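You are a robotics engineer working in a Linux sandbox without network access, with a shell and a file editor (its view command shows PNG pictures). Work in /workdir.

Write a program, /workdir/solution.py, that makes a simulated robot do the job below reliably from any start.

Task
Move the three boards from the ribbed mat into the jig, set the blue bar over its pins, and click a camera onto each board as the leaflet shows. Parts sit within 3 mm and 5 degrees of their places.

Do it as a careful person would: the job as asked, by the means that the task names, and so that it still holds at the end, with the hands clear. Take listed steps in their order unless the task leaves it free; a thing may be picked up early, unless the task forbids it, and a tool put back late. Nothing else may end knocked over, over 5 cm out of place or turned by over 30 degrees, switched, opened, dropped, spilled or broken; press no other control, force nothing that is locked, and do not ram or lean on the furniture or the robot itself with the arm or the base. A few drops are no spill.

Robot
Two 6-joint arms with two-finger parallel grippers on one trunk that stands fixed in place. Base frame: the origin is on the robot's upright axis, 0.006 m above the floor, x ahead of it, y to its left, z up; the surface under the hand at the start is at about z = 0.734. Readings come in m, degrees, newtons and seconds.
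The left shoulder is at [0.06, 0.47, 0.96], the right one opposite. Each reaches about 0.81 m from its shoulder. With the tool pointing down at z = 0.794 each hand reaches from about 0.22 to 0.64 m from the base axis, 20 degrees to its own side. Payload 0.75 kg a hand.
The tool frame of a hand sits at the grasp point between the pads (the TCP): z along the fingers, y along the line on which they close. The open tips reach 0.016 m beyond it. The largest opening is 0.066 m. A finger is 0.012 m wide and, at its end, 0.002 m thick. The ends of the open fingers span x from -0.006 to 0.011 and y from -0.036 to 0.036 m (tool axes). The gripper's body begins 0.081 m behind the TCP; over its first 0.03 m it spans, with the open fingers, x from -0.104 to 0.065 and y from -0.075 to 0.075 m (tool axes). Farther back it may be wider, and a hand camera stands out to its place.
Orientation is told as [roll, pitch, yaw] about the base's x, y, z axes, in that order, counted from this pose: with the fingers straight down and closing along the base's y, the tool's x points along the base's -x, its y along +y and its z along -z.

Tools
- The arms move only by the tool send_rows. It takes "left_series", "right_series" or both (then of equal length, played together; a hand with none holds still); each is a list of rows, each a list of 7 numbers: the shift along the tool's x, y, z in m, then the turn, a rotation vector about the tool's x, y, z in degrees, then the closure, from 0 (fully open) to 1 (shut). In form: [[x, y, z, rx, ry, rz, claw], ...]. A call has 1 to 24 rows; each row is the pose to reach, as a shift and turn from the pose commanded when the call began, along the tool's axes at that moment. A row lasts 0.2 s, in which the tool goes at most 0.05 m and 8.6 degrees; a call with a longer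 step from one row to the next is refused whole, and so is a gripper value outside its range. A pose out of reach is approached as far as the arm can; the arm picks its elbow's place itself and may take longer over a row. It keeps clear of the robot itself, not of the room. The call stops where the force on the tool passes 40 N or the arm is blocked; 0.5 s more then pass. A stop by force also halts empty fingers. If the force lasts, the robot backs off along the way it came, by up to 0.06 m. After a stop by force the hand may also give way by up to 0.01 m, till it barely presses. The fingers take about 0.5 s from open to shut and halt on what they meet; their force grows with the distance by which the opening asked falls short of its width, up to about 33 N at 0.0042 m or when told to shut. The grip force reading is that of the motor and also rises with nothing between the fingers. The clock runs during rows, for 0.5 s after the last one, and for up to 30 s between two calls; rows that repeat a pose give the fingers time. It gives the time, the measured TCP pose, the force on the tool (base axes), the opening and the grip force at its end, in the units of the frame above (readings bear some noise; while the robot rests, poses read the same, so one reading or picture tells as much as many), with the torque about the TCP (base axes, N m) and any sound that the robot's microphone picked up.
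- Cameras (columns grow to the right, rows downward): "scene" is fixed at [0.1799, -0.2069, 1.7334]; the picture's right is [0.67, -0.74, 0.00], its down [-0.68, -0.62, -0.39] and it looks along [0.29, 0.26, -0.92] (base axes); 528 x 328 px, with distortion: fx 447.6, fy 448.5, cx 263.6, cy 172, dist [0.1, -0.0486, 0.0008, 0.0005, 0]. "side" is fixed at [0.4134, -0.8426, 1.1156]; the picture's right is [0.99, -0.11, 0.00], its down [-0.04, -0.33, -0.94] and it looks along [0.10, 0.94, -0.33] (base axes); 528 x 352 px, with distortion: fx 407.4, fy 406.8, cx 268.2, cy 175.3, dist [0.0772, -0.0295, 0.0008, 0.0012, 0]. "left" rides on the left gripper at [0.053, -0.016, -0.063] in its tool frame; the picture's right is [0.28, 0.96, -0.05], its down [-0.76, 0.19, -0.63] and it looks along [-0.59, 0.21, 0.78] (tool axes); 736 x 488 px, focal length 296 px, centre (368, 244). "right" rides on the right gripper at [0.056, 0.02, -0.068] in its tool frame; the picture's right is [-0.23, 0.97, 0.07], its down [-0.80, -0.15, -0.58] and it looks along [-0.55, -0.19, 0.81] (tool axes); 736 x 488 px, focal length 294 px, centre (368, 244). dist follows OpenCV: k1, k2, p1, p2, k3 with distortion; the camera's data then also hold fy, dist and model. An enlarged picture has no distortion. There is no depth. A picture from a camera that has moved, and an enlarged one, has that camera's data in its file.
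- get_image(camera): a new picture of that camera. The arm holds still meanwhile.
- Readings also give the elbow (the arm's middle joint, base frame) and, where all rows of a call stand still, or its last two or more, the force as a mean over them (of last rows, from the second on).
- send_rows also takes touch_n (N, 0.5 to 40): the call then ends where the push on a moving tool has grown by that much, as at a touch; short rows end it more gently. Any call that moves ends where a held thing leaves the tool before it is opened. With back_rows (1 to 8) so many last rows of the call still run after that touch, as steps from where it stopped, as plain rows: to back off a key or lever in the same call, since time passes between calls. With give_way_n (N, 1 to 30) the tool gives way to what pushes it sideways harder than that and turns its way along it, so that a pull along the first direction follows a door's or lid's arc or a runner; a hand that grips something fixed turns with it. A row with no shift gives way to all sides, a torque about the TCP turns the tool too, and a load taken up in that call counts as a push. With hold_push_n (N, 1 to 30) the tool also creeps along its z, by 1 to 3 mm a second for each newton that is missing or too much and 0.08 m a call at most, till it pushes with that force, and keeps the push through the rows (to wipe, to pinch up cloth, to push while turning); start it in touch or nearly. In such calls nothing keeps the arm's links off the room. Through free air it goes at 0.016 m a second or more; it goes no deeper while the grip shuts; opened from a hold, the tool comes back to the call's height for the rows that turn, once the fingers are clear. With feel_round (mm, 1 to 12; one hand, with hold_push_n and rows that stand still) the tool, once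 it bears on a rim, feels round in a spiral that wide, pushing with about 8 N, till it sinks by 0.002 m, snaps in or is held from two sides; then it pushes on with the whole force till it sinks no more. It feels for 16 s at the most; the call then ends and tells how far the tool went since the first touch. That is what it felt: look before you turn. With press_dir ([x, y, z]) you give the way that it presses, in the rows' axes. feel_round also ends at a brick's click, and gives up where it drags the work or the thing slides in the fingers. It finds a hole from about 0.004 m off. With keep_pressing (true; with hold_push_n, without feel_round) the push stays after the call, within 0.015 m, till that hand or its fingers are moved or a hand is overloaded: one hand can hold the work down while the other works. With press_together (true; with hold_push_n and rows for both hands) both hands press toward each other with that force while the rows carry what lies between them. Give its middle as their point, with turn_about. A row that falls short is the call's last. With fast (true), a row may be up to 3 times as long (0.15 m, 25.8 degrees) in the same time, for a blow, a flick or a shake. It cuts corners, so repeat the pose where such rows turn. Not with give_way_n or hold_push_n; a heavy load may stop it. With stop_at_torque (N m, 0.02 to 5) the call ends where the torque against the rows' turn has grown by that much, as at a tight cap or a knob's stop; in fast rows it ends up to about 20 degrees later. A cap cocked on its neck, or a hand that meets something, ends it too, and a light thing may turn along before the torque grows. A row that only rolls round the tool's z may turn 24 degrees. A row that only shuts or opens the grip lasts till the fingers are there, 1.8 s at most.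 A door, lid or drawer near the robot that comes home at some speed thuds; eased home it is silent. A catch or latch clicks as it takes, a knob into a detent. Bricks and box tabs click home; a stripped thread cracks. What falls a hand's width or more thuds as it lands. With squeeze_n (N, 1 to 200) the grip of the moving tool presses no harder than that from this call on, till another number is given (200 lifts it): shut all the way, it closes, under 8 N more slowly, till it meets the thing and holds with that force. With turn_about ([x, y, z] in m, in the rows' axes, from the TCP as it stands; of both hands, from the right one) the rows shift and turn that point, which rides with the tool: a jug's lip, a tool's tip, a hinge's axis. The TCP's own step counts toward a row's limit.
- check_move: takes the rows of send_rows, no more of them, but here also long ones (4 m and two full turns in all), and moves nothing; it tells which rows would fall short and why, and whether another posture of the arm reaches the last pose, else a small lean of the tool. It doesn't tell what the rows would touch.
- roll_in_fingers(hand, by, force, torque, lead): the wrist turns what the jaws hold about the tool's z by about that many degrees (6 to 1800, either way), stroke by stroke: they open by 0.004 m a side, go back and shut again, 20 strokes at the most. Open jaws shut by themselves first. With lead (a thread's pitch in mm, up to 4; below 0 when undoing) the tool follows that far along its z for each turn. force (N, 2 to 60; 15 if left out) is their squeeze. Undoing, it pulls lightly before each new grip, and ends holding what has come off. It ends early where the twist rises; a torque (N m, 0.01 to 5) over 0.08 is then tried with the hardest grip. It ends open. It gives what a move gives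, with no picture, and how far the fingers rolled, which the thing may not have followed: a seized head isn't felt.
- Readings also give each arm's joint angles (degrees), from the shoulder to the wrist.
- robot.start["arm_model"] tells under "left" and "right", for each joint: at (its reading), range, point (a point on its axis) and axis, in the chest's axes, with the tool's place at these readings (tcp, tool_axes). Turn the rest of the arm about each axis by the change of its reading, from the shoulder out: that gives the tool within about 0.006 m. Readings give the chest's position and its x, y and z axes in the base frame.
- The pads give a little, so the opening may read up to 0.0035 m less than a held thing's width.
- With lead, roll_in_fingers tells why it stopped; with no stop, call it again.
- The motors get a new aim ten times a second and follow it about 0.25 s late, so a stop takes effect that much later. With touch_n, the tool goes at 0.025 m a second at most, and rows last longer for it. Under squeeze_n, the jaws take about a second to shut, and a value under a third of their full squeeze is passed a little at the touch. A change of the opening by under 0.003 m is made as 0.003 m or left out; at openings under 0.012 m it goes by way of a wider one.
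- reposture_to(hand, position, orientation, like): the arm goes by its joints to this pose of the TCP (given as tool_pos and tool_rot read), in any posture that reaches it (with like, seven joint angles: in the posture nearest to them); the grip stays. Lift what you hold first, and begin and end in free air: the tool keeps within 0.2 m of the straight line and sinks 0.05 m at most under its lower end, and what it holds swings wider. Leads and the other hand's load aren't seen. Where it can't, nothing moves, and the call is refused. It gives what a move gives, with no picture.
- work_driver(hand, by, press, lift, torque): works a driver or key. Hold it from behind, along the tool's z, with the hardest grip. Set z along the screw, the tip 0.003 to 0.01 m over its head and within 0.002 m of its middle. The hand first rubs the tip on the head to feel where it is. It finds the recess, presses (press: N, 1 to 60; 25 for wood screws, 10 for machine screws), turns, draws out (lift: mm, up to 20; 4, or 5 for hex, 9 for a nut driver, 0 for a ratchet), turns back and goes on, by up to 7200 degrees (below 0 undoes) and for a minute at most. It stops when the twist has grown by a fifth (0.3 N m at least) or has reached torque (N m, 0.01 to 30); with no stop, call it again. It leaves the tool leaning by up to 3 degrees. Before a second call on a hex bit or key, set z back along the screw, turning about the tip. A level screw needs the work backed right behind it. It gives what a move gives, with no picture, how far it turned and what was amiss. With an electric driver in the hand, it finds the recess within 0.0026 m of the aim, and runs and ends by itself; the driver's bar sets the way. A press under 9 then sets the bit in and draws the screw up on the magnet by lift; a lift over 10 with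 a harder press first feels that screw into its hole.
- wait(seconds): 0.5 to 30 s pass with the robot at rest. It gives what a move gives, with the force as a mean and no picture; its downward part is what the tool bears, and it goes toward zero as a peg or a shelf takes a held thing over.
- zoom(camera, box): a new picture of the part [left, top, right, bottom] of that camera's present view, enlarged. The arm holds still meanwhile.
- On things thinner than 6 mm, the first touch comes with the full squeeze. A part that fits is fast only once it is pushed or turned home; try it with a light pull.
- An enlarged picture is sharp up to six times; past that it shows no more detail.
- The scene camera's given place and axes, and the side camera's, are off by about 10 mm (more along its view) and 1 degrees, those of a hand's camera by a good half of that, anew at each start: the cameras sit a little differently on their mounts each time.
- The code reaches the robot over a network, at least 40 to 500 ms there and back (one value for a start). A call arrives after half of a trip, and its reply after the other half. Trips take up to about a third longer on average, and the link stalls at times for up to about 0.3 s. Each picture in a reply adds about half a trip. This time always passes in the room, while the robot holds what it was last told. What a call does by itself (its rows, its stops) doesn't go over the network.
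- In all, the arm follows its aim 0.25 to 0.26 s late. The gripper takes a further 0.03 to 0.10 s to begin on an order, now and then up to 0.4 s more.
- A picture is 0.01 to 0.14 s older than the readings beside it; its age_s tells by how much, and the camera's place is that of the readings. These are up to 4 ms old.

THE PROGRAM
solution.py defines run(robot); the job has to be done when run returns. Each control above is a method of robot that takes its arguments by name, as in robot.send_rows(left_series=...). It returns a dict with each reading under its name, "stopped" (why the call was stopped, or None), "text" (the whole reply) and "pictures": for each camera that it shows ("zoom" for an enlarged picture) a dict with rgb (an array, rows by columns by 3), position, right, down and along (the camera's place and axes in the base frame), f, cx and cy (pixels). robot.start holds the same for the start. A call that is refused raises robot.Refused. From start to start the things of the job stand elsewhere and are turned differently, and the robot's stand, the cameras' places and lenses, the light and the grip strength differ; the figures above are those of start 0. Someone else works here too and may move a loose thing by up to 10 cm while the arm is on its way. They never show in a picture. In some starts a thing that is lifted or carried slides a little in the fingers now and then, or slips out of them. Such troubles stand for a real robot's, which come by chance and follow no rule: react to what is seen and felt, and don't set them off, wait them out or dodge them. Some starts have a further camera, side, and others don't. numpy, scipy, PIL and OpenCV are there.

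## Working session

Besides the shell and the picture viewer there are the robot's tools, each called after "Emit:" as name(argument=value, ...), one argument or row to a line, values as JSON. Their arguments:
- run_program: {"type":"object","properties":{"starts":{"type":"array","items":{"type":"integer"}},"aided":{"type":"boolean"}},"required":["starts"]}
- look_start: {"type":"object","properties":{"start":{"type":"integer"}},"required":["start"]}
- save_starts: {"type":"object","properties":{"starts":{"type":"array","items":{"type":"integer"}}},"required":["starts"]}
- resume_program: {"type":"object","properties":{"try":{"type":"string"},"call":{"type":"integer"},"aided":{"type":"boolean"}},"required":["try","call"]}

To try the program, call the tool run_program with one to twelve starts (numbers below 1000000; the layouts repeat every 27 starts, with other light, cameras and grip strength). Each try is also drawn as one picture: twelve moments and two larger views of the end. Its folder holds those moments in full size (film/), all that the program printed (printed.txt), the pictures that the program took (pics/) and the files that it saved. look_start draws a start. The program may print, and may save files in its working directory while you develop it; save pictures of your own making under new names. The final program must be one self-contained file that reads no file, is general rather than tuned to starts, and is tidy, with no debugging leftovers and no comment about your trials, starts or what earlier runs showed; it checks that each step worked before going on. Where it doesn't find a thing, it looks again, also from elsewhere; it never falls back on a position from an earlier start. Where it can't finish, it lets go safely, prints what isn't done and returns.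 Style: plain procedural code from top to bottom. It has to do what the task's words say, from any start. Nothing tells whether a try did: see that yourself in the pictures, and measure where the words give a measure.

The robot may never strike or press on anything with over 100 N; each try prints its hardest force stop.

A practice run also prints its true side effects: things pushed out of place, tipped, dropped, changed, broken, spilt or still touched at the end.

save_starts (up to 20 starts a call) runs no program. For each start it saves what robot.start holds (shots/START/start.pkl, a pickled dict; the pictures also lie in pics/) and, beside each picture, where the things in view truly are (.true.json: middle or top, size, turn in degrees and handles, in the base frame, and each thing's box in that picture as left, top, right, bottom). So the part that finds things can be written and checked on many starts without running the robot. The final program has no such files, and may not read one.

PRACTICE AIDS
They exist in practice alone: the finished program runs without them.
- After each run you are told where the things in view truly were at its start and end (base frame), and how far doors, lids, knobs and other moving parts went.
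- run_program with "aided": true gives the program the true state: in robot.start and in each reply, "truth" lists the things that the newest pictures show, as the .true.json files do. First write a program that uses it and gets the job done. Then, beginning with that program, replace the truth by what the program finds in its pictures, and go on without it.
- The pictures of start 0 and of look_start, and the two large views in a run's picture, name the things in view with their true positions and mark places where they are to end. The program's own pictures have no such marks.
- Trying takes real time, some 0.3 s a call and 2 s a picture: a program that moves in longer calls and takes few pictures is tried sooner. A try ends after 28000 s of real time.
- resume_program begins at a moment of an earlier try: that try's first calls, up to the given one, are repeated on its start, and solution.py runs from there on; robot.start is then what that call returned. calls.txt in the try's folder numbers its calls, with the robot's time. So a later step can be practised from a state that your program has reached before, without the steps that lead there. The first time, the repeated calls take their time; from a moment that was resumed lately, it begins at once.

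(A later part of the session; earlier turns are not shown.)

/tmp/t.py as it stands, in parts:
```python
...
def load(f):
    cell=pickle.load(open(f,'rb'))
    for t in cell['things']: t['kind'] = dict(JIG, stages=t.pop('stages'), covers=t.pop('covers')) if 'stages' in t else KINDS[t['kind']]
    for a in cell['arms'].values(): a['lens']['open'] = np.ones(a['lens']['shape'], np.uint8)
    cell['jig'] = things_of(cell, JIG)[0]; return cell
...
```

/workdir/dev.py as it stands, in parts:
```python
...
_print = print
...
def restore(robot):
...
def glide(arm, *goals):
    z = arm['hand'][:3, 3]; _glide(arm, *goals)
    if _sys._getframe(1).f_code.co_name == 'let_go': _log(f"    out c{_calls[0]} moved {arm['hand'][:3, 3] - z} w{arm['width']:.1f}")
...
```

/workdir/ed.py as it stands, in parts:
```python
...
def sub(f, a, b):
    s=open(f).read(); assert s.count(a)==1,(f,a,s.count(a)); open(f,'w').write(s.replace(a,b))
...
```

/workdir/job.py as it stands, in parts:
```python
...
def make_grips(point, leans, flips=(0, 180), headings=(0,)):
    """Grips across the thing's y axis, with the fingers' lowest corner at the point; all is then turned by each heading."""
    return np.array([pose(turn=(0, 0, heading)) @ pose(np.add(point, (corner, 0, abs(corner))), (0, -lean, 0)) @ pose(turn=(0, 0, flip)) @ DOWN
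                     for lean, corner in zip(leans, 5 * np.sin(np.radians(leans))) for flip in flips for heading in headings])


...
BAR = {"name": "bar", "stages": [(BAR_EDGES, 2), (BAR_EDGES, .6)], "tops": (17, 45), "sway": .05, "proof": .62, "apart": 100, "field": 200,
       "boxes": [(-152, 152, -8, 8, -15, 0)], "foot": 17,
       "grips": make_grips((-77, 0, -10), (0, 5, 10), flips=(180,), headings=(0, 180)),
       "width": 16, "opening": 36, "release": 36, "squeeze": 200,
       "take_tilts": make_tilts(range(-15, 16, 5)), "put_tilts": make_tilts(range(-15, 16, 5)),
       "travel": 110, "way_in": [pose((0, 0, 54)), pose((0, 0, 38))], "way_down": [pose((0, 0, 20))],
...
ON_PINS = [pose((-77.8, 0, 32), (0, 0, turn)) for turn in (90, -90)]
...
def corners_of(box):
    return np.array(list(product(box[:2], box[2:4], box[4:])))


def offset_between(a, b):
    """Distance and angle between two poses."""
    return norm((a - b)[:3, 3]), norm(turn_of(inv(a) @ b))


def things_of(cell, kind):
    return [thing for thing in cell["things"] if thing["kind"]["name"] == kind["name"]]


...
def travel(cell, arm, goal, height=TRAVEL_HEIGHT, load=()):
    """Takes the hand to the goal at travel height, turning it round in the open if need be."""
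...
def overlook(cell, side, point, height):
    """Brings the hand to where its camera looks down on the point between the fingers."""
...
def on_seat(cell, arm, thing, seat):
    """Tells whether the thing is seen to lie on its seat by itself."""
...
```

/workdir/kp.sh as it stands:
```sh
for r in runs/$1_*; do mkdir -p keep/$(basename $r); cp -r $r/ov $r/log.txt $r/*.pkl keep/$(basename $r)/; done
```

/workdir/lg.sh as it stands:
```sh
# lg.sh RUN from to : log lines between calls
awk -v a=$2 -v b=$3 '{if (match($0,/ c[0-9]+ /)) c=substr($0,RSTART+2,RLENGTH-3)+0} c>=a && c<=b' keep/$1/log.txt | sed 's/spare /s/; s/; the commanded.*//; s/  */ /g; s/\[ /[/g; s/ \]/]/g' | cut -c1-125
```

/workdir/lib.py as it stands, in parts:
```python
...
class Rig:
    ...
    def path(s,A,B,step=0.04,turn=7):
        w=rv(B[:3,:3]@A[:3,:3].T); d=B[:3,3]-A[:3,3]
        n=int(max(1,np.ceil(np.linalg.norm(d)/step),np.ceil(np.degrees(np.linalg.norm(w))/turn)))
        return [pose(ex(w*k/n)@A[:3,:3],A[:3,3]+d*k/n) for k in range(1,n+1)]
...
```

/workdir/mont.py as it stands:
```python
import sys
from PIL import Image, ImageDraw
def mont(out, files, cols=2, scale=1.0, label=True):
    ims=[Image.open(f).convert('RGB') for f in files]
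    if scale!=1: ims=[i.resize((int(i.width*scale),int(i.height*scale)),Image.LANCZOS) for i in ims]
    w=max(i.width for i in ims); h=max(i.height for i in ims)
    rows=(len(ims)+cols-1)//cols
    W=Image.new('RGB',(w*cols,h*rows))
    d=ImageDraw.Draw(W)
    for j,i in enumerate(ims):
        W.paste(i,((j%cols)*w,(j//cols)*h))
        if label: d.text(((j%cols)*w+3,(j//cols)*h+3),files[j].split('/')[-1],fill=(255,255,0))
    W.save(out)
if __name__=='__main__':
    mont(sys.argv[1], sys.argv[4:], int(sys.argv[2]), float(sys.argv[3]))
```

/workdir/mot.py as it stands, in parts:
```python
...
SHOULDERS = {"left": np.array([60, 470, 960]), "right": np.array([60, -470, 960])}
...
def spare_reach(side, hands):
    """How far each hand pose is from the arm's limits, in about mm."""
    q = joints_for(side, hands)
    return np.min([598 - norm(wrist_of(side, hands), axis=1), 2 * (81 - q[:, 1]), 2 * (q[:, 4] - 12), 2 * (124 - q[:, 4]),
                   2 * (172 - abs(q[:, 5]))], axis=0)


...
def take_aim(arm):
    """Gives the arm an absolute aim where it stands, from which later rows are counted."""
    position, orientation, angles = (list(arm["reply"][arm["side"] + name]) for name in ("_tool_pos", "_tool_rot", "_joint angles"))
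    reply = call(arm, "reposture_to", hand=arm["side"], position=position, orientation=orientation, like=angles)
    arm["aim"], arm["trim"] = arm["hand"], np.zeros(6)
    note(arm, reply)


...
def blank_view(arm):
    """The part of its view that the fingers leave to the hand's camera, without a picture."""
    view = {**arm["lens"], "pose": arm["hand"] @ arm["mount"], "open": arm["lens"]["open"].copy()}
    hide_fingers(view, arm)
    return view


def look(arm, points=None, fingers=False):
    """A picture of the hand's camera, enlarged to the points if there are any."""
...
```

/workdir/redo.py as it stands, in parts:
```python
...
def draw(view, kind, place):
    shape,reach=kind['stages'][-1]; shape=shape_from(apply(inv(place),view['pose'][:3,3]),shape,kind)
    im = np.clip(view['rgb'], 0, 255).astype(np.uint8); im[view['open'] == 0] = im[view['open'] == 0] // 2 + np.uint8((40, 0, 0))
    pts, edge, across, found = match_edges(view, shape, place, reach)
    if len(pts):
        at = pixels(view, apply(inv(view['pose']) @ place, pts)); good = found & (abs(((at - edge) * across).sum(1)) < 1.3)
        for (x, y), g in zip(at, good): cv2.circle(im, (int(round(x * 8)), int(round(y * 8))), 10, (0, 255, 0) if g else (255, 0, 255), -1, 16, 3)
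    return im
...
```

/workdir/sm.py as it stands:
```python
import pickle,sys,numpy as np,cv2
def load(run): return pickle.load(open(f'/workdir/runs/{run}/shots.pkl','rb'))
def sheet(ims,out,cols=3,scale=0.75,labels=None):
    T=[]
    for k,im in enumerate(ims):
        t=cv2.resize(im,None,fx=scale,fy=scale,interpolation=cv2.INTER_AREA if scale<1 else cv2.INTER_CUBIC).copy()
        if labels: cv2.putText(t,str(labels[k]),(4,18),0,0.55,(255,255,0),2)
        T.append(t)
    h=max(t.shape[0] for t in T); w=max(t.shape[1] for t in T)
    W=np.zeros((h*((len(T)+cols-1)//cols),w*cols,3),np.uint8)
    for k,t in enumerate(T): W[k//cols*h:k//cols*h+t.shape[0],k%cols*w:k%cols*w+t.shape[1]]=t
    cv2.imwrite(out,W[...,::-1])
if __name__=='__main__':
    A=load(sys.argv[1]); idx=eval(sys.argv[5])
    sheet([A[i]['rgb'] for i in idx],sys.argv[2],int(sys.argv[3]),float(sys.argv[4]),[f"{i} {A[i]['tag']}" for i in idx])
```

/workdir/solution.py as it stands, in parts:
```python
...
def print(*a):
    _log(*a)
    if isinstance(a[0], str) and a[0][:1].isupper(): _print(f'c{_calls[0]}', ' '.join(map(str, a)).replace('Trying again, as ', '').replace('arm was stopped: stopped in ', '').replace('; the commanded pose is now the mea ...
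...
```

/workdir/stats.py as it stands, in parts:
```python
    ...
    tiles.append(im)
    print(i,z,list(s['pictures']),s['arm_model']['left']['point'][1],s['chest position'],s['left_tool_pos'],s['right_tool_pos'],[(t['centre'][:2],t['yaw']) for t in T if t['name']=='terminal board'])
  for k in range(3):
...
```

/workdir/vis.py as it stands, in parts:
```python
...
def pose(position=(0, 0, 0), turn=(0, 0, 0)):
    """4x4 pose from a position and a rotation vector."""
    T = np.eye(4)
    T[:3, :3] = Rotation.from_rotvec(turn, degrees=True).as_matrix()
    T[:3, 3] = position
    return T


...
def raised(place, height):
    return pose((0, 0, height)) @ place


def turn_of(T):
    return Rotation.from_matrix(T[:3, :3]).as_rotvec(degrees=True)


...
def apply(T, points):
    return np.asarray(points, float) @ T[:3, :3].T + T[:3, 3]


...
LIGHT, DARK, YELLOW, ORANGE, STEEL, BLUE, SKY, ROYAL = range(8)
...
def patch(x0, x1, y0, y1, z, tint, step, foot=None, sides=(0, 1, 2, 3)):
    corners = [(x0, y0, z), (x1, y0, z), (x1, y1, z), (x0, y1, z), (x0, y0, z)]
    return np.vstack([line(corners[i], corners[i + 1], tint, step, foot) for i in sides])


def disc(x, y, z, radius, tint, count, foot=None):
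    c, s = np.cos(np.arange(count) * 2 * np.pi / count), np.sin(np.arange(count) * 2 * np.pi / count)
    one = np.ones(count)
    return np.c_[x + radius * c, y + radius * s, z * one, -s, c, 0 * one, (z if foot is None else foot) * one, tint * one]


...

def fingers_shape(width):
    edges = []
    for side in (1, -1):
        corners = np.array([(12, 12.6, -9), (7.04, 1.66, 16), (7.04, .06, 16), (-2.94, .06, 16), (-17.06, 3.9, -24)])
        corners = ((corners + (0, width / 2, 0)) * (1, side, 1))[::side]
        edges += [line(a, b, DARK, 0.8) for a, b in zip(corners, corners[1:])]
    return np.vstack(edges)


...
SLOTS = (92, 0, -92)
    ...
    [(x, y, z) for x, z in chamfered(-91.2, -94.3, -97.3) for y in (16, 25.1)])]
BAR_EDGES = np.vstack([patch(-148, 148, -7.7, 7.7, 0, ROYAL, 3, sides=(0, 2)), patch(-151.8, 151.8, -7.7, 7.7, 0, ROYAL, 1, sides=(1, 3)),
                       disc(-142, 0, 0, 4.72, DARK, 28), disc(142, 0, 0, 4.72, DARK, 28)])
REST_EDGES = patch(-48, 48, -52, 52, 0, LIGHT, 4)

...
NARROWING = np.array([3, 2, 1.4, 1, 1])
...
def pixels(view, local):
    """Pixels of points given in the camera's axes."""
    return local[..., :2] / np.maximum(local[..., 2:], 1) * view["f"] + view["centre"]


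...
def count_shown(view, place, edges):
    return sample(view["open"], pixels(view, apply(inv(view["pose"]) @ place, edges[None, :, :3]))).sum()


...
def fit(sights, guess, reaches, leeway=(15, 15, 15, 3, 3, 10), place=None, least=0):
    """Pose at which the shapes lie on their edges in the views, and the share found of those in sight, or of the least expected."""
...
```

```bash
cd /workdir && k=keep/058_start22/ov; python mont.py v/a.png 2 1 $k/125.jpg $k/126.jpg $k/127.jpg $k/128.jpg; for d in keep/058_*; do echo $(basename $d); grep -A8 "heard: snap" $d/log.txt | grep -E "out c|check" | sed 's/  */ /g; s/ out c[0-9]* moved//' | tr '\n' ' '; echo; grep -B3 "heard: snap" $d/log.txt | grep press_home.cam | sed 's/  */ /g; s/press_home camera//' | tr '\n' ' '; echo; done
```

```text
058_start11


058_start16
 [-7.1 -0.5 -1.1] w11.2  [-0.1 0.5 29.6] w11.6 check camera [-0.2 -0.3 0.7] [-0.1 -0.5 1.8]  [-7.7 3. -1.9] w10.2  [ 0.4 0.6 30.7] w10.2 check camera [ 0.3 -0.1 0.4] [0.1 0.2 0.2]  [-5.7 -0.7 -0.2] w10.2  [-0.4 0.9 30.3] w10.2 check camera [-0.2 0.2 -0.8] [0.1 0.8 0.4] 
 [0.2 0.3 1.7] [ 5. -0.9 2. ]  [0.5 0.3 1.5] [1.5 0.9 0.1]  [0.3 0.1 1. ] [-0.2 0.8 0.1] 
058_start17
 [-7.2 -0.4 0.1] w10.5  [-1.5 0.3 27.4] w10.5 check camera [-0.1 -0.2 0.2] [ 0.1 -0.3 -1.6]  [-8.3 0. -1.5] w10.5  [ 2.3 0.5 32.9] w10.5 check camera [0.1 0. 0.2] [-0.4 -0.1 0.1] check camera [-0. -0.4 0.3] [-0.1 0. -4.4] check board [-0.3 -0.1 -0. ] [ 0. -0. 0.1] 
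 [0.4 0. 1.6] [-1.7 -5. -1.4]  [0.5 0.6 1.5] [-0.1 1.3 0.2] 
058_start18
 [-9.2 -1.1 -2.5] w10.1  [-0.5 0.6 31.2] w10.1 check camera [ 0. 0. -0.1] [-0.1 0.1 0.1]  [-8.1 0. -1. ] w10.2  [ 0.5 -0.4 31.3] w10.2 check camera [-0.7 -0. 0.1] [-0.3 -0.3 0.3]  [-6.9 -0.6 -0.8] w10.2  [-2.6 0.3 -0.3] w10.2  [-0.1 0.1 30.1] w10.2 check camera [-0.2 -0.1 0.6] [-0.9 0.7 -0.5] 
 [-0.2 0.1 1.1] [-0.5 0.6 0.2]  [-0.2 -0.3 0.6] [ 0.1 -0.4 0.3]  [0.5 0.3 1.6] [-0.3 -4. -0.2] 
058_start19


058_start22
 [-2.9 -0.2 2.3] w12.3  [-0.4 -0.4 -0.5] w12.5  [-1. -2.4 4.9] w12.1  [-4.3 -1.5 22.9] w10.1 check camera [-0. 0. -0.4] [0.2 0.8 0.4]  [-6.7 0.3 -1.3] w10.1  [ 0.2 0.6 29.3] w10.1 check camera [-0.2 -0. -0.2] [-0.4 0.2 0.4]  #161 c430 camera check_hold r(5, 1.2) q0.96 d[-0. -0. 0.] [ 0. 0.1 -0.1]  [-7. 0.2 -1.4] w10.1  [ 0.8 1. 30.4] w10.1 
 [ 0.7 -0.2 1.5] [ 1.8 -0.5 0.5]  [0.8 0.4 1.3] [ 0.5 -0.5 0.5] 
058_start30
 [-7.8 -0.2 -0.6] w10.1  [-2.1 1.5 25.5] w10.1 check camera [-0.1 -0.2 -0.2] [-0.2 0.1 -0.3]  [-7.7 -1.5 -2.5] w10.2  [-1.8 -2.6 24.2] w10.2 check camera [-0.2 -0.2 0.1] [-0. -0.5 1. ]  [-7.7 -1.4 -1.5] w10.2  [ 1.3 1.2 33.5] w10.2 check camera [ 0. -0. 0.3] [-0.3 -0.1 0.4] 
 [-0.2 0.1 2.7] [-3.3 -6.6 0.1]  [0.5 0.6 1.8] [ 2.8 -4.4 1.6]  [-0.4 -0.1 1.7] [-0. 0.2 0.1] 
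058_start31


058_start40
 [-10.2 -2.9 -0.6] w10.3  [ 0.7 -0.4 30.4] w10.3 check camera [-0.3 -0.6 0.1] [-0.3 -0.3 -1.3]  [-5.4 -0.7 -1.4] w10.3  [ 1.4 0.3 31.9] w10.3 check camera [-0. 0.5 -0.3] [0. 0.4 2.7]  [-8. -0.4 -1.3] w10.3  [ 0.7 0.6 30.9] w10.3 check camera [-0. 0.1 -0.2] [-0.2 0.3 0.3] 
 [1.1 0.8 3.1] [ 4.4 -9.6 1.4]  [-0.3 -0.7 1.2] [ 0.1 -0.1 0.1] 
058_start9
 [-7. -0.1 -0.6] w10.5  [ 1.3 1.4 36.1] w10.5 check camera [-0. 0.1 0.1] [-0.3 -0.1 1.2]  [-6.2 -0.4 -1.2] w10.5  [-0.4 0.4 31.1] w10.5 check camera [-0.4 -0.2 0.5] [-0.4 -0.5 -0.2] check camera [0.2 0. 0.6] [-0.3 0. 0.7] 
 [0.4 0.6 1.3] [3.4 0.6 1.5]  [0.7 0.4 1.3] [0.3 0.3 0.1] 
```

View /workdir/v/a.png

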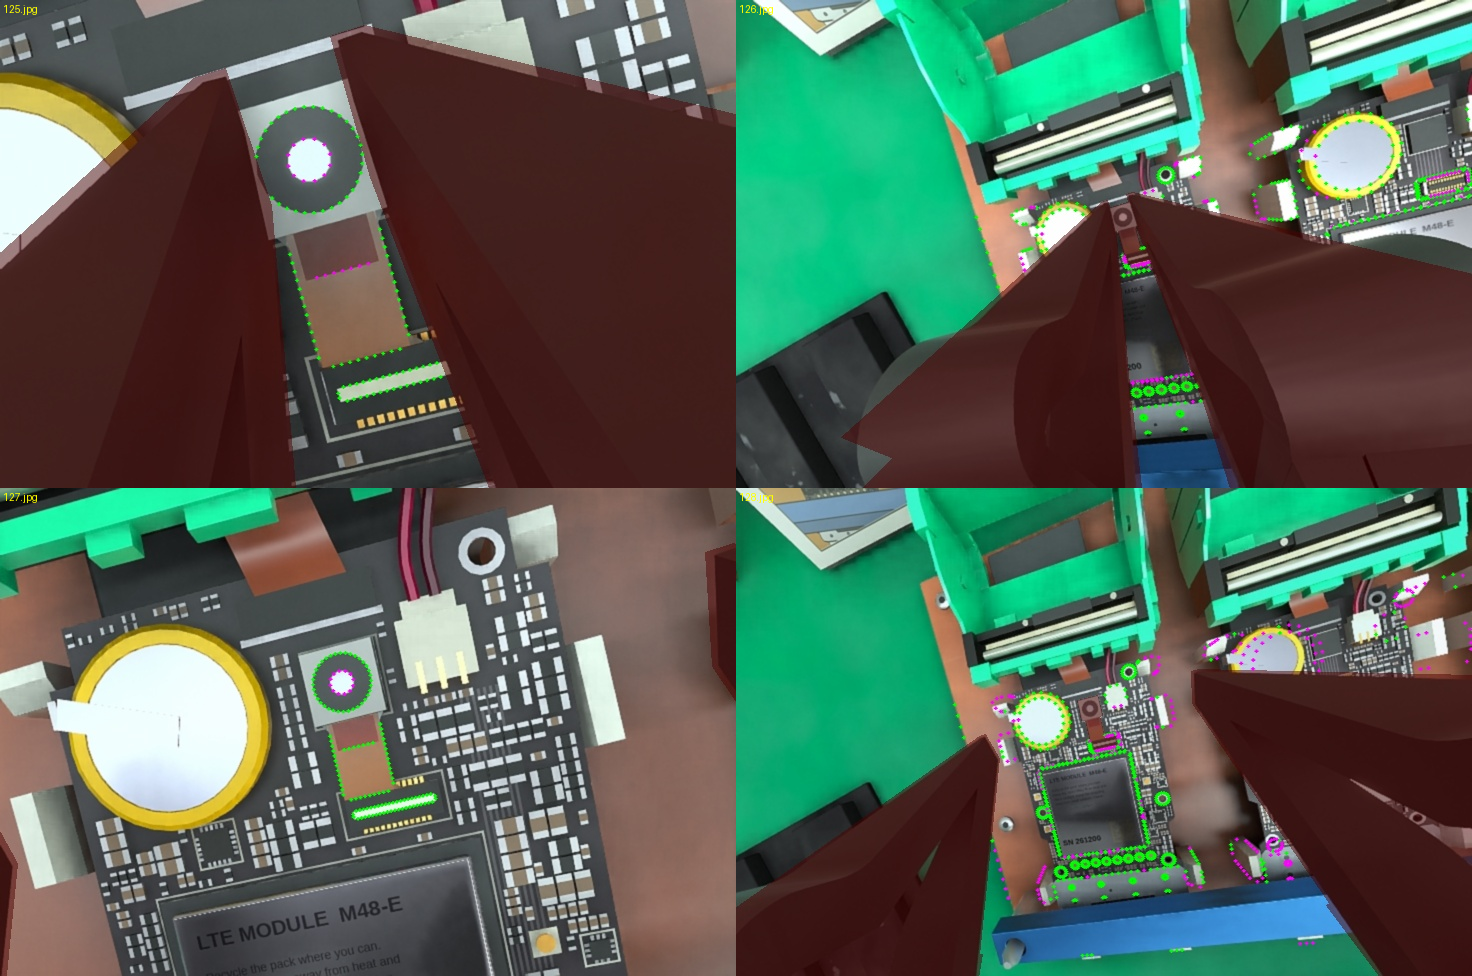

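```bash
cd /workdir && for r in 053 054 055 056 057; do echo "== $r"; sed -n '/^def _run/,$p' runs/${r}_start51/solution.py | cut -c1-210 | head -22; head -c 1300 runs/${r}_start51/printed.txt; done
```

```text
== 053
def _run(robot):
    cell = {"arms": {side: make_arm(robot, side) for side in SHOULDERS}, "things": [], "bench": 740.0, "fixed": [PLATFORM]}
    set_up(cell)
    search(cell, CAMERA, 4, things_of(cell, REST)[0]["place"])
    thing = things_of(cell, CAMERA)[0]; arm = use(cell, 'right'); G = CAMERA['grips']
    g = G[np.argmin(awkwardness(G) + eased(cell, 'right', thing, thing['place'], G)[0])]
    checkpoint(cell)
    grasp(cell, arm, thing, g)
    T = lambda: arm['reply']['time']
    for sq in [(32,), (200,), (6, 200), (32, 200), (12, 200), (20,)]:
        o = ''
        for s in sq:
            t = T(); set_opening(arm, 0, squeeze_n=s); o += f" s{s}: {T() - t:.1f}s w{arm['width']:.1f} F{arm['reply']['right_grasp_force']}"
        t = T(); send(arm, [arm['aim']] * 3); o += f" idle {T() - t:.1f}s F{arm['reply']['right_grasp_force']}"
        t = T(); set_opening(arm, arm['width'] + 3.4); o += f" open {T() - t:.1f}s w{arm['width']:.1f}"
        _print(o); set_opening(arm, 17)
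 s32: 1.8s w7.2 F32.6 idle 1.4s F33.2 open 1.3s w10.2
 s200: 1.6s w7.2 F32.8 idle 1.3s F32.6 open 1.4s w10.2
 s6: 1.9s w7.4 F23.0 s200: 1.4s w7.4 F22.6 idle 1.3s F23.0 open 1.4s w10.4
 s32: 1.5s w7.2 F32.9 s200: 1.4s w7.2 F33.2 idle 1.4s F33.2 open 1.3s w10.2
 s12: 1.9s w7.4 F23.3 s200: 1.4s w7.4 F23.9 idle 1.4s F23.2 open 1.3s w10.4
 s20: 2.1s w7.4 F23.5 idle 1.4s F23.6 open 1.4s w10.4
real 58 cpu 7
== 054
def _run(robot):
    cell = restore(robot)
    thing = things_of(cell, CAMERA)[0]; arm = use(cell, 'right'); G = CAMERA['grips']
    g = G[np.argmin(awkwardness(G) + eased(cell, 'right', thing, thing['place'], G)[0])]
    grasp(cell, arm, thing, g)
    T = lambda: arm['reply']['time']
    for s in (32, 200):
      o = ''
      for d in (3.6, 3.4, 3.3, 3.2, 3.1, 3, 2.8, 2.5, 2):
        set_opening(arm, 0, squeeze_n=s); w = arm['width']; send(arm, [arm['aim']] * 3)
        t = T(); set_opening(arm, arm['width'] + d); o += f" | {w:.2f}+{d} {T() - t:.1f}s w{arm['width']:.1f}"
      _print(o)
    _print(arm['reply']['text'][-300:])
 | 7.20+3.6 1.3s w11.2 | 7.20+3.4 1.3s w10.2 | 7.20+3.3 1.4s w10.2 | 7.20+3.2 1.8s w10.2 | 7.20+3.1 2.0s w10.2 | 7.20+3 1.4s w10.2 | 7.20+2.8 1.4s w10.2 | 7.20+2.5 1.9s w10.2 | 7.20+2 1.8s w8.4
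 | 7.20+3.6 1.3s w11.2 | 7.20+3.4 1.3s w10.2 | 7.20+3.3 1.6s w10.2 | 7.20+3.2 1.4s w10.2 | 7.20+3.1 1.4s w10.2 | 7.20+3 1.4s w10.2 | 7.20+2.8 1.3s w10.2 | 7.20+2.5 1.3s w10.2 | 7.20+2 1.8s w8.4
084
right_grasp_force: 0.1
right_joint angles: [31.8, 29.7, 0.0, 111.7, -23.3, 38.2, -78.1]
right_elbow: [0.2302, -0.364, 1.1911]
right joints allow a turn about the tool's z of: [250.0, -90.0]
chest position: [-0.0001, -0.0001, 0.9601]
chest axes: [[1.0, 0.0, 0.0], [0.0, 1.0, 0.0], [0.0, 0.0, 1.0]]
real 63 cpu 1
== 055
def _run(robot):
    cell, arm, thing, say = begin(robot)
    for d in (3.4, 3.4, 4, 3):
        set_opening(arm, arm['width'] + d); say(f'open {d}')
        set_opening(arm, 0); say('shut')
open 3.4 1.3s w12.0 g0.1 [-0.6 -0.4 -0.3]
shut 6.2s w7.6 g18.0 [ 0.3 -0.4  0.1]
open 3.4 1.3s w11.6 g0.0 [0.5 0.1 0.2]
shut 1.6s w7.2 g32.7 [ 1.  -1.   0.3]
open 4 1.9s w11.2 g0.1 [ 0.8 -0.5  0.3]
shut 1.5s w7.0 g32.7 [ 0.8 -0.5  0.3]
open 3 1.9s w8.4 g0.3 [ 1.4 -0.8  0.9]
shut 1.8s w7.0 g33.5 [ 1.4 -0.8  0.8]
real 15 cpu 1
== 056
def _run(robot):
    cell, arm, thing, say = begin(robot); place = thing['place']; grip = thing.pop('grip')
    seat = [b['seat'] @ ON_BOARD for b in sorted(things_of(cell, BOARD), key=lambda board: -board["seat"][1, 3])][1]
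    set_opening(arm, arm['width'] + 4.9); say('open')
    for _ in range(3):
        glide(arm, place @ pose((-9, 0, -4)) @ grip); say('back')
        if (inv(place) @ arm['hand'] - grip)[0, 3] < -6: break
    glide(arm, raised(arm['hand'], 30)); say('up')
    set_opening(arm, 66); e = _seat_offset(arm, thing, cell['jig'], seat, 16); _print(e[:3, 3], turn_of(e))
dth']:.1f} g{arm['reply']['right_grasp_force']}", (inv(base) @ arm['hand'] - thing['grip'])[:3, 3]); t[0] = arm['reply']['time']
                                                                                                                                            ~~~~~^^^^^^^^
KeyError: 'grip'

real 2 cpu 0
== 057
def _run(robot):
    cell, arm, thing, say = begin(robot); place = thing['place']; grip = thing['grip']
    seat = [b['seat'] @ ON_BOARD for b in sorted(things_of(cell, BOARD), key=lambda board: -board["seat"][1, 3])][1]
    set_opening(arm, arm['width'] + 4.9); say('open')
    for _ in range(3):
        glide(arm, place @ pose((-9, 0, -4)) @ grip); say('back')
        if (inv(place) @ arm['hand'] - grip)[0, 3] < -6: break
    glide(arm, raised(arm['hand'], 30)); say('up')
    thing.pop('grip'); set_opening(arm, 66); e = _seat_offset(arm, thing, cell['jig'], seat, 16); _print(e[:3, 3], turn_of(e))
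open 1.3s w12.4 g0.1 [-0.6 -0.3 -0.3]
back 1.8s w15.4 g0.2 [-8.2  0.2 -1.1]
up 2.5s w15.4 g0.0 [-7.6  2.5 27.7]
[-0.1  0.1 -1.3] [ 3.4 -0.4  0.4]
real 8 cpu 2
```

```bash
cd /workdir
sh lg.sh 058_start17 478 548 | grep -v "nudge\|#" | cut -c1-120
```

```text
== state 484 click_on cpu 148
bring_over camera [2.5 2.6 58.6] [-0.8 -0.3 0.1]
bring_over camera [2.5 -0.4 29.3] [0.3 0. 0.1]
bring_over camera [1.3 -1.3 13.5] [0. -0. -0.2]
tilt [0. 0. -0.] gripforce 23.1 corner [-3.1 0.1 2.3]
hover camera [0.3 0.6 7.5] [0.3 0.3 0.]
 press c504 2 moved [0.3 0.3 -0.2] F[1.3, 1.1, 6.2] q[59.2 60.7] w7.3
press_home camera [0.7 0.5 1.6] [0.3 0.3 -0.2]
 press c507 8 moved [-0.4 -0.5 -0.7] F[0.9, 1.5, 9.7] q[59.3 60.7] w7.3
 press c508 13 moved [-1.8 -0.5 -2.9] F[3.4, 3.7, 12.3] q[59.5 60.9] w7.3
 press c509 18 moved [-0.5 -0.1 -1.1] F[3.4, 3.5, 17.7] q[59.6 60.9] w7.3
click_on camera [-0.4 0.2 5.9] [-0.2 4.9 -0.2]
hover camera [-0.6 -0.6 5.7] [-0.7 4.9 -0.1]
 out c522 moved [0.2 -0.1 30.3] w15.4
check camera [-0.4 0.2 1.4] [-0.2 0.1 3.1]
== state 525 tamp cpu 161
 press c538 5 moved [-0.7 -1. -0.4] F[1.3, 1.1, 6.6] q[58.4 62.2] w0.0
 press c539 10 moved [-0.3 -0.4 -0.7] F[3.2, 3.0, 10.2] q[58.4 62.3] w0.0
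 !! 540 ['heard: snap'] None
 press c540 15 moved [-0.7 -0.2 -1.] F[3.2, 3.4, 14.8] q[58.5 62.4] w0.0
check camera [-0. -0.4 0.3] [-0.1 0. -4.4]
Trying again, as the camera is not seen on its seat
```

```bash
cd /workdir && for d in keep/039_* keep/052_* keep/058_*; do awk -v n=$(basename $d) '/check camera/{if(t){print n, "pre", pre, s, "post", $0; t=0}; pre=$0} /tamp cpu/{t=1; s=""} t&&/ press c/{sub(/.*press c[0-9]* /,""); sub(/ q\[.*/,""); sub(/moved /,""); s=s" | "$0} t&&/nudge/{s=$0; sub(/.*miss/,"miss",s); sub(/spare.*F/,"F",s); sub(/ w.*/,"",s)}' $d/log.txt | sed 's/check camera//g; s/  */ /g; s/\[ /[/g; s/,//g'; done
```

```text
052_start42 pre [-0.4 -0.2 0.7] [-0.3 0.4 -0.3] miss [-0.2 -0.2 1.7] F[-2.9 2.9 2.8] | 5 [-0.3 0.4 -0.5] F[2.8 -2.4 7.0] | 10 [-0.6 0.6 -1. ] F[2.9 -3.0 10.7] post [-0.1 0.1 -0.4] [-0.3 0.2 1.4]
052_start42 pre [-0.2 0.6 0.9] [-0.2 0.8 2.1] miss [-0.2 0.8 1.9] F[-1.0 0.2 1.4] | 5 [1.1 -3. -1. ] F[2.3 0.5 8.8] | 10 [-1.3 -1.4 -0.4] F[2.3 2.6 11.8] post [0. 0.2 -0.1] [-0.1 -0.1 2.5]
052_start51 pre [-0.4 -0.5 0.9] [-0.3 0.1 -2. ] miss [0.3 -0.3 1.2] F[-2.6 2.5 2.5] | 5 [0.9 2.7 -1.3] F[3.3 -2.8 8.6] | 10 [-1.6 4.5 -5.3] F[-1.5 0.3 14.3] post [-0. -0.4 -0. ] [-0.1 0.1 -1.7]
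052_start53 pre [-0.1 0.4 1.2] [-0.1 -0. 1. ] miss [0.3 0.7 1.8] F[-3.6 -3.7 3.8] | 5 [-0.4 -0.8 -0.5] F[-0.4 0.5 8.7] | 10 [0.8 -5.4 -4.7] F[-0.1 -0.5 10.1] post [-0.2 0.3 0.2] [-0.3 -0.3 2.5]
058_start17 pre [-0.4 0.2 1.4] [-0.2 0.1 3.1] miss [0.6 -0.3 1.2] F[-1.4 -1.7 1.3] | 5 [-0.7 -1. -0.4] F[1.3 1.1 6.6] | 10 [-0.3 -0.4 -0.7] F[3.2 3.0 10.2] | 15 [-0.7 -0.2 -1. ] F[3.2 3.4 14.8] post [-0. -0.4 0.3] [-0.1 0. -4.4]
058_start9 pre [0.3 0.4 1.3] [-0.1 0.2 0.9] miss [0.3 0.4 1.4] F[-1.2 -0.8 0.6] | 5 [-0.5 -0.1 -1. ] F[2.3 -0.1 8.3] | 10 [0. -0.6 -0.4] F[3.0 1.4 10.2] | 15 [-0.1 -0. -0.6] F[3.9 2.2 14.4] post [0.2 0. 0.6] [-0.3 0. 0.7]
```

```bash
cd /workdir && python - <<'E'
import json,glob
f=sorted(glob.glob('shots/0/**/*scene.true.json',recursive=True))[0]
d=json.load(open(f))
for t in (d if isinstance(d,list) else d.get('things',d)):
    if 'bar' in json.dumps(t): print(json.dumps(t)[:400])
E
cat ed.py; cat build.py; cat runs/058_start31/pics/437_zoom.json | head -c 600; sed -n '/^def begin/,/^def _run/p' runs/057_start51/solution.py | cut -c1-300
```

```text
{"name": "hold-down bar", "centre": [0.375, -0.146, 0.743], "size": [0.304, 0.016, 0.017], "yaw": 93.0, "tilt": 0, "foot_top_z": [0.734, 0.751], "box": [246, 223, 333, 295]}
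import re
def sub(f, a, b):
    s=open(f).read(); assert s.count(a)==1,(f,a,s.count(a)); open(f,'w').write(s.replace(a,b))
def fn(f, name, new):
    s=open(f).read(); m=re.search(r'^def '+name+r'\(.*?(?=\n\n\n|\Z)',s,re.S|re.M); assert m,name
    new=new.strip('\n'); s=s[:m.start()]+new+s[m.end()+(0 if new else 3):]; open(f,'w').write(s.rstrip('\n')+'\n')
import sys,base64,re
src=open('vis.py').read()+'\n\n'+open('mot.py').read().replace('from vis import *\n\n','')+'\n\n'+open('job.py').read().replace('from mot import *\n\n','')
for extra in sys.argv[1:]:
    if extra.endswith('.pkl'): src+=f"\n_STATE = {base64.b64encode(open(extra,'rb').read())!r}\n_CALL = {re.findall('[0-9]+',extra)[-1]}\n"
    else: src+=open(extra).read()
open('solution.py','w').write(src); compile(src,'solution.py','exec'); print(len(src.split('\n')),'lines')
{"position": [0.2709, 0.0592, 1.1032], "right": [0.6698, 0.7387, -0.0764], "down": [0.5899, -0.4668, 0.659], "along": [0.4511, -0.4863, -0.7483], "f": 449.1, "cx": 321.6, "cy": 342.3, "age_s": 0.024}def begin(robot):
    cell = restore(robot); thing = [t for t in cell['things'] if 'grip' in t][0]; arm = cell['arms'][thing['side']]
    arm['aim'] = np.array([[0.7288542844171808, 0.09950453493204689, 0.6773996454196565, 618.7639950222818], [0.03676419289460545, -0.9936433630193187, 0.10640141563187186, -69.76197954762512], [0.6836810851614422, -0.05264707642039741, -0.7278794262354562, 785.2957290588242], [0.0, 0.0, 0.0, 1.0]])
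    thing['place'] = base = arm['hand'] @ inv(thing['grip']); t = [arm['reply']['time']]
    def say(what):
        _print(what, f"{arm['reply']['time'] - t[0]:.1f}s w{arm['width']:.1f} g{arm['reply']['right_grasp_force']}", (inv(base) @ arm['hand'] - thing['grip'])[:3, 3]); t[0] = arm['reply']['time']
    return cell, arm, thing, say

def _run(robot):
```

```bash
cd /workdir && cat > t.py <<'E'
from redo import *
import re,os
def bar(w,r,e): return np.vstack([patch(-148, 148, -w, w, 0, ROYAL, 3, sides=(0, 2)), patch(-e, e, -w, w, 0, ROYAL, 1, sides=(1, 3)),disc(-142, 0, 0, r, DARK, 28), disc(142, 0, 0, r, DARK, 28)])
data=[]
for run in sorted(glob.glob('keep/05[28]*')+glob.glob('keep/039*')):
    L=[int(m[1]) for m in (re.match(r'\s*#(\d+) c\d+ bar on_seat',l) for l in open(run+'/log.txt')) if m]
    if not L: continue
    r=os.path.basename(run); i=L[-1]; v,k,g,_,_,p,q=load(r,i); _,_,_,_,_,pj,_=load(r,i+1)
    seat=min((pj@s for s in ON_PINS),key=lambda s:offset_between(s,p)[1])
    if (inv(seat)@v['pose'])[0,3]<0: seat=seat@pose(turn=(0,0,180))
    data.append((r,v,seat))
for w,rr,e in ((7.7,4.72,151.8),(7.85,4.72,152),(8,4.72,152),(8,4.9,152),(7.85,4.9,152)):
    out=[]
    for r,v,seat in data:
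        p,q=fit([(v,bar(w,rr,e))],seat,.6*NARROWING,(16,16,5,.05,2,4)); d=inv(seat)@p
        out.append([q*10,d[0,3],apply(d,(77,0,0))[2],apply(d,(142,0,0))[2],turn_of(d)[1]])
    print(w,rr,e,'q,x,z77,z142,pitch',np.mean(out,0),np.std(out,0))
ims=[draw(v,BAR,fit([(v,BAR_EDGES)],seat,.6*NARROWING,(1,1,.01,.01,.01,.3))[0]) for r,v,seat in data[8:14]]
sheet(ims,'v/a.png',3,.72,[d[0] for d in data[8:14]])
E
python t.py
```

```text
7.7 4.72 151.8 q,x,z77,z142,pitch [ 8.4  0.1  0.5  1.6 -1. ] [0.8 0.6 0.5 0.6 0.2]
7.85 4.72 152 q,x,z77,z142,pitch [ 8.3  1.5 -1.2 -0.1 -1. ] [0.9 1.4 1.7 1.8 0.2]
8 4.72 152 q,x,z77,z142,pitch [ 8.2  2.9 -2.9 -1.6 -1.1] [0.9 1.5 2.  2.  0.6]
8 4.9 152 q,x,z77,z142,pitch [ 8.4  3.3 -3.  -1.9 -0.9] [0.9 1.5 1.9 1.7 0.5]
7.85 4.9 152 q,x,z77,z142,pitch [ 8.4  2.  -1.4 -0.6 -0.8] [0.9 1.5 1.7 1.8 0.2]
```

View /workdir/v/a.png

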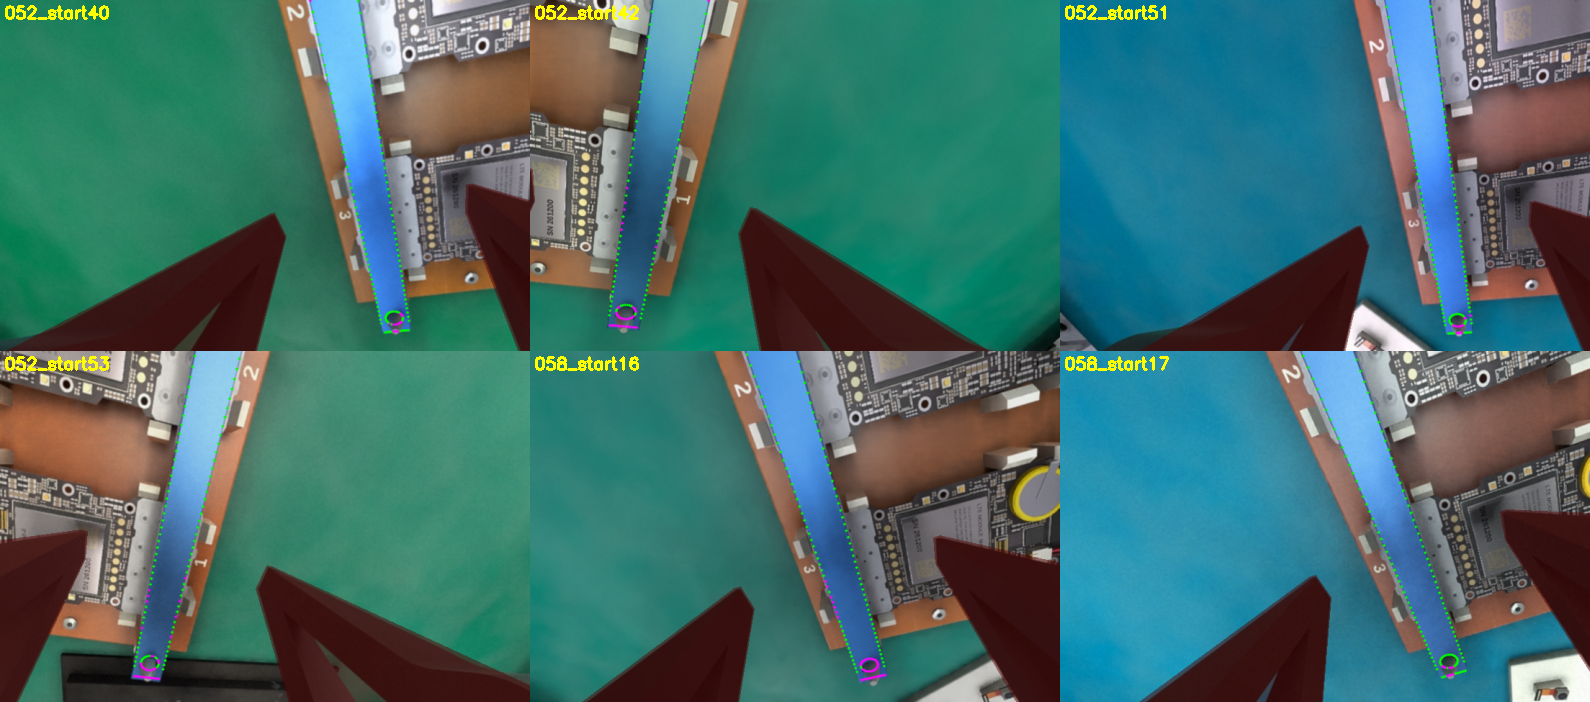

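```bash
cd /workdir && cat > t.py <<'E'
from redo import *
import os
M=[]
for run in sorted(glob.glob('keep/05[28]*')+glob.glob('keep/039*')):
    st=pickle.load(open(sorted(glob.glob(run+'/state*.pkl'))[0],'rb'))
    for s,a in st['arms'].items(): M.append((s,a))
print(np.percentile([abs(a['mount'][:3,3]) for s,a in M],(0,25,50,75,100),axis=0))
hole=disc(-142,0,0,4.72,DARK,28); end=BAR_EDGES[(BAR_EDGES[:,0]<-151)]
for off in (77,60,46,35):
  for lean in (-10,0,10):
    for depth in (-10,-13):
        g=make_grips((-off,0,depth),(lean,),flips=(180,))[0]; out=[]
        for s,a in M:
            arm=dict(a,hand=g,width=15.4,lens=dict(a['lens'],open=np.ones(a['lens']['shape'],np.uint8)))
            v=blank_view(arm); out.append([count_shown(v,np.eye(4),hole),count_shown(v,np.eye(4),end),pixels(v,apply(inv(v['pose']),(-152,0,0)))[1]])
        print(off,lean,depth,'hole',np.percentile(np.array(out)[:,0],(0,10,50)),'end',np.percentile(np.array(out)[:,1],(0,10,50)),'row',np.max(np.array(out)[:,2]).round())
E
python t.py
```

```text
[[33.8  3.2 63.7]
 [43.1  9.8 77. ]
 [46.2 13.8 83. ]
 [50.7 16.8 86.3]
 [56.4 22.5 98.1]]
77 -10 -10 hole [ 0.  0. 28.] end [ 0.  0. 15.] row 392.0
77 -10 -13 hole [ 0.  0. 28.] end [ 0.  0. 15.] row 400.0
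77 0 -10 hole [ 0.   0.4 28. ] end [ 0.   0.1 15. ] row 427.0
77 0 -13 hole [ 0.   0.5 28. ] end [ 0.   0.1 15. ] row 436.0
77 10 -10 hole [ 0.   0.8 28. ] end [ 0.   0.4 15. ] row 461.0
77 10 -13 hole [ 0.   0.9 28. ] end [ 0.   1.3 15. ] row 470.0
60 -10 -10 hole [ 0.  0. 28.] end [ 0.  0. 15.] row 408.0
60 -10 -13 hole [ 0.  0. 28.] end [ 0.  0. 15.] row 415.0
60 0 -10 hole [ 0.  0. 28.] end [ 0.  0. 15.] row 449.0
60 0 -13 hole [ 0.  0. 28.] end [ 0.  0. 15.] row 457.0
60 10 -10 hole [ 0.   0.3 28. ] end [ 0.  0. 15.] row 491.0
60 10 -13 hole [ 0.   0.3 28. ] end [ 0.  0. 15.] row 501.0
46 -10 -10 hole [ 0.  0. 28.] end [ 0.  0. 15.] row 419.0
46 -10 -13 hole [ 0.  0. 28.] end [ 0.  0. 15.] row 426.0
46 0 -10 hole [ 0.  0. 28.] end [ 0.  0. 15.] row 465.0
46 0 -13 hole [ 0.  0. 28.] end [ 0.  0. 15.] row 473.0
46 10 -10 hole [ 0.  0. 28.] end [ 0.  0. 15.] row 514.0
46 10 -13 hole [ 0.  0. 28.] end [ 0.  0. 15.] row 524.0
35 -10 -10 hole [ 0.  0. 28.] end [ 0.  0. 15.] row 427.0
35 -10 -13 hole [ 0.  0. 28.] end [ 0.  0. 15.] row 433.0
35 0 -10 hole [ 0.  0. 28.] end [ 0.  0. 15.] row 476.0
35 0 -13 hole [ 0.  0. 28.] end [ 0.  0. 15.] row 484.0
35 10 -10 hole [ 0.  0. 28.] end [ 0.  0. 15.] row 531.0
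35 10 -13 hole [ 0.  0. 28.] end [ 0.  0. 14.] row 540.0
```

```bash
cd /workdir && cat > t.py <<'E'
from redo import *
J=pickle.load(open('jigs.pkl','rb'))
for n in (3,13,15,24,26,4,1,5):
    x,y,yaw,z=J[n]; 
    if abs(x)<5: x,y,z=1000*x,1000*y,1000*z
    jig=pose((x,y,z+8),(0,0,yaw)); o=f'{n}:'
    for off in (77,58,46):
        G=make_grips((-off,0,-10),(0,5,10),flips=(180,),headings=(0,180)); G2=make_grips((-off,0,-10),(20,),flips=(180,),headings=(0,180))
        f=lambda G:max(np.minimum(spare_reach(s,jig@ON_PINS[0]@G),spare_reach(s,jig@raised(ON_PINS[0],54)@G)).max() for s in SHOULDERS)
        o+=f' {off}: {f(G):.0f}/{f(G2):.0f}'
    print(o)
E
python t.py
```

```text
3: 77: 25/34 58: 13/29 46: 6/26
13: 77: 30/38 58: 22/33 46: 14/30
15: 77: 21/35 58: 10/30 46: 3/25
24: 77: 43/46 58: 40/43 46: 37/42
26: 77: 15/32 58: 4/26 46: -3/19
4: 77: 42/49 58: 36/45 46: 32/41
1: 77: 20/33 58: 10/29 46: 4/23
5: 77: 41/48 58: 35/43 46: 31/40
```

```bash
cd /workdir && cp job.py job_058.py && cp vis.py vis_058.py && python - <<'E'
import pickle
s=pickle.load(open('shots/0/start.pkl','rb'))
m=s['arm_model']['right']
print([ (j.get('range')) for j in (m['joints'] if 'joints' in m else m.values()) if isinstance(j,dict)])
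from ed import *
# --- vision
sub('vis.py','''BAR_EDGES = np.vstack([patch(-148, 148, -7.7, 7.7, 0, ROYAL, 3, sides=(0, 2)), patch(-151.8, 151.8, -7.7, 7.7, 0, ROYAL, 1, sides=(1, 3)),
                       disc(-142, 0, 0, 4.72, DARK, 28), disc(142, 0, 0, 4.72, DARK, 28)])
''','''BAR_EDGES = np.vstack([bar_face(7.7), disc(-142, 0, 0, 4.72, DARK, 28), disc(142, 0, 0, 4.72, DARK, 28)])
BAR_SIDE_EDGES = np.vstack([bar_face(5.7)] + [patch(x - 15, x + 15, -11, -6, -2, DARK, 1, foot=-14, sides=(0, 1, 3)) for x in SLOTS])
BAR_BACK_EDGES = np.vstack([BAR_EDGES] + [patch(x - 15, x + 15, -6, 6, 5, DARK, 1, foot=0) for x in SLOTS])
''')
sub('vis.py','''def fingers_shape(width):''','''def bar_face(half):
    return np.vstack([patch(-148, 148, -half, half, 0, ROYAL, 3, sides=(0, 2)), patch(-151.8, 151.8, -half, half, 0, ROYAL, 1, sides=(1, 3))])


def fingers_shape(width):''')
E
cat > x.py <<'E'
def _run(robot):
    cell = restore(robot); bar = things_of(cell, BAR)[0]; bar.pop('grip'); arm = cell['arms']['right']; take_aim(arm)
    views = []
    def keep(v): views.append(dict(v, rgb=np.clip(v['rgb'] + .5, 0, 255).astype(np.uint8))); cv2.imwrite(f'ov/{900 + len(views)}.jpg', views[-1]['rgb'][..., ::-1]); _pickle.dump(views, open('views.pkl', 'wb'))
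    t = [t for t in robot.get_image(camera='scene')['truth'] if 'bar' in t['name']][0]; _print(t)
    place = pose(np.array(t['centre']) * 1000 + (0, 0, 8), (0, 0, t['yaw']))
    overlook(cell, 'right', place[:2, 3], 280); keep(look(arm, apply(place, corners_of((-215, 215, -215, 215, 0, 15))))); keep(look(arm, apply(place, corners_of((-170, 170, -20, 20, 0, 15)))))
    g = min(BAR['grips'][4:], key=lambda g: (place @ g)[1, 3]); g[0, 3] *= .6
    for h, roll in ((70, 0), (30, 0), (40, 20), (40, -20)):
        goal = place @ pose(turn=(roll, 0, 0)) @ raised(g, h)
        (travel(cell, arm, goal) if h == 70 else glide(arm, goal)); keep(look(arm))
E
python build.py dev.py keep/058_start11/state224.pkl x.py
```

```text
[]
1381 lines
```

Emit:
resume_program(
  try="058_start11",
  call=231,
  aided=true,
)

```text
start 11: the program ran to its end; ended at 524 s after 16 calls; force stops 0; side effects: none; picture: runs/059_start11/film.png
truly, at the start (base frame, m): terminal board middle [0.495, 0.341, 0.766], turned 73.0 degrees; terminal board middle [0.471, 0.247, 0.766], turned 100.0 degrees; terminal board middle [0.466, 0.154, 0.766], turned -87.0 degrees; hold-down bar middle [0.342, -0.108, 0.755], turned 53.0 degrees; scanner camera module middle [0.429, -0.277, 0.764], turned -118.0 degrees; scanner camera module middle [0.422, -0.324, 0.764], turned -114.0 degrees; scanner camera module middle [0.483, -0.285, 0.764], turned -98.0 degrees; scanner camera module middle [0.476, -0.334, 0.764], turned -108.0 degrees; module rest middle [0.453, -0.305, 0.754], turned -95.0 degrees; second receipt printer middle [0.376, 0.232, 0.77], turned to -12.9 degrees (shut 0.0, open 40.0); third receipt printer middle [0.561, 0.158, 0.778], turned to -0.0 degrees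 (shut 0.0, open 40.0); ribbed foam mat middle [0.503, 0.242, 0.753], turned -99.0 degrees; first receipt printer middle [0.403, 0.37, 0.77], turned to -12.9 degrees (shut 0.0, open 40.0)
truly, at the end (base frame, m): terminal board middle [0.534, 0.033, 0.77], turned -95.0 degrees; terminal board middle [0.528, -0.059, 0.77], turned -94.0 degrees; terminal board middle [0.521, -0.15, 0.77], turned -94.0 degrees; hold-down bar middle [0.298, -0.151, 0.754], turned 58.0 degrees; scanner camera module middle [0.429, -0.277, 0.764], turned -118.0 degrees; scanner camera module middle [0.422, -0.324, 0.764], turned -114.0 degrees; scanner camera module middle [0.483, -0.285, 0.764], turned -98.0 degrees; scanner camera module middle [0.476, -0.334, 0.764], turned -108.0 degrees; module rest middle [0.453, -0.305, 0.754], turned -95.0 degrees; third receipt printer middle [0.614, -0.161, 0.782], turned to -0.0 degrees (shut 0.0, open 40.0); second receipt printer middle [0.621, -0.066, 0.782], turned to -0.0 degrees (shut 0.0, open 40.0); ribbed foam mat middle [0.503, 0.242, 0.753], turned -99.0 degrees; first receipt printer middle [0.628, 0.026, 0.782], turned to -0.0 degrees (shut 0.0, open 40.0)
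truly, parts that move: second receipt printer turns from 0 (shut) to 40 (open) degrees: -12.9 at the start, -85 to 1.9 on the way, -0 at the end; third receipt printer turns from 0 (shut) to 40 (open) degrees: -0 at the start, -85 to 1.4 on the way, -0 at the end; first receipt printer turns from 0 (shut) to 40 (open) degrees: -12.9 at the start, -85 to 0.4 on the way, -0 at the end
{'name': 'hold-down bar', 'centre': [0.298, -0.151, 0.754], 'size': [0.304, 0.016, 0.017], 'yaw': 58.0, 'tilt': 90, 'foot_top_z': [0.746, 0.762]}
real 14 cpu 1
```

```bash
cd /workdir && sh kp.sh 059 2>/dev/null; python mont.py v/a.png 3 .72 keep/059_start11/ov/90[1-6].jpg; python - <<'E'
import pickle
s=pickle.load(open('shots/0/start.pkl','rb'))
print(str(s['arm_model']['right'])[:900])
E
```

```text
{'at': [40.05, 6.0, 0.0, 93.72, 0.02, 81.49, 39.85], 'range': [[-175.0, 175.0], [-104.0, 70.0], [0.0, 0.0], [2.0, 178.0], [-175.0, 175.0], [-105.0, 126.0], [-175.0, 175.0]], 'point': [[0.06, -0.47, -0.048], [0.06, -0.47, 0.0], [0.06, -0.47, 0.0], [0.1293, -0.4117, 0.2921], [0.2802, -0.2849, 0.2584], [0.3557, -0.2214, 0.2415], [0.354, -0.2228, 0.1368]], 'axis': [[0.0, 0.0, 1.0], [-0.6435, 0.7655, 0.0], [0.0, 0.0, 0.0], [-0.6435, 0.7655, 0.0], [0.7545, 0.6343, -0.1688], [-0.6434, 0.7655, 0.0004], [-0.0164, -0.0133, -0.9998]], 'slides': [False, False, False, False, False, False, False], 'tcp': [0.3525, -0.2241, 0.0418], 'tool_axes': [[-0.9999, -0.0026, 0.0157], [-0.0028, 0.9999, -0.0133], [-0.0156, -0.0133, -0.9998]]}
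```

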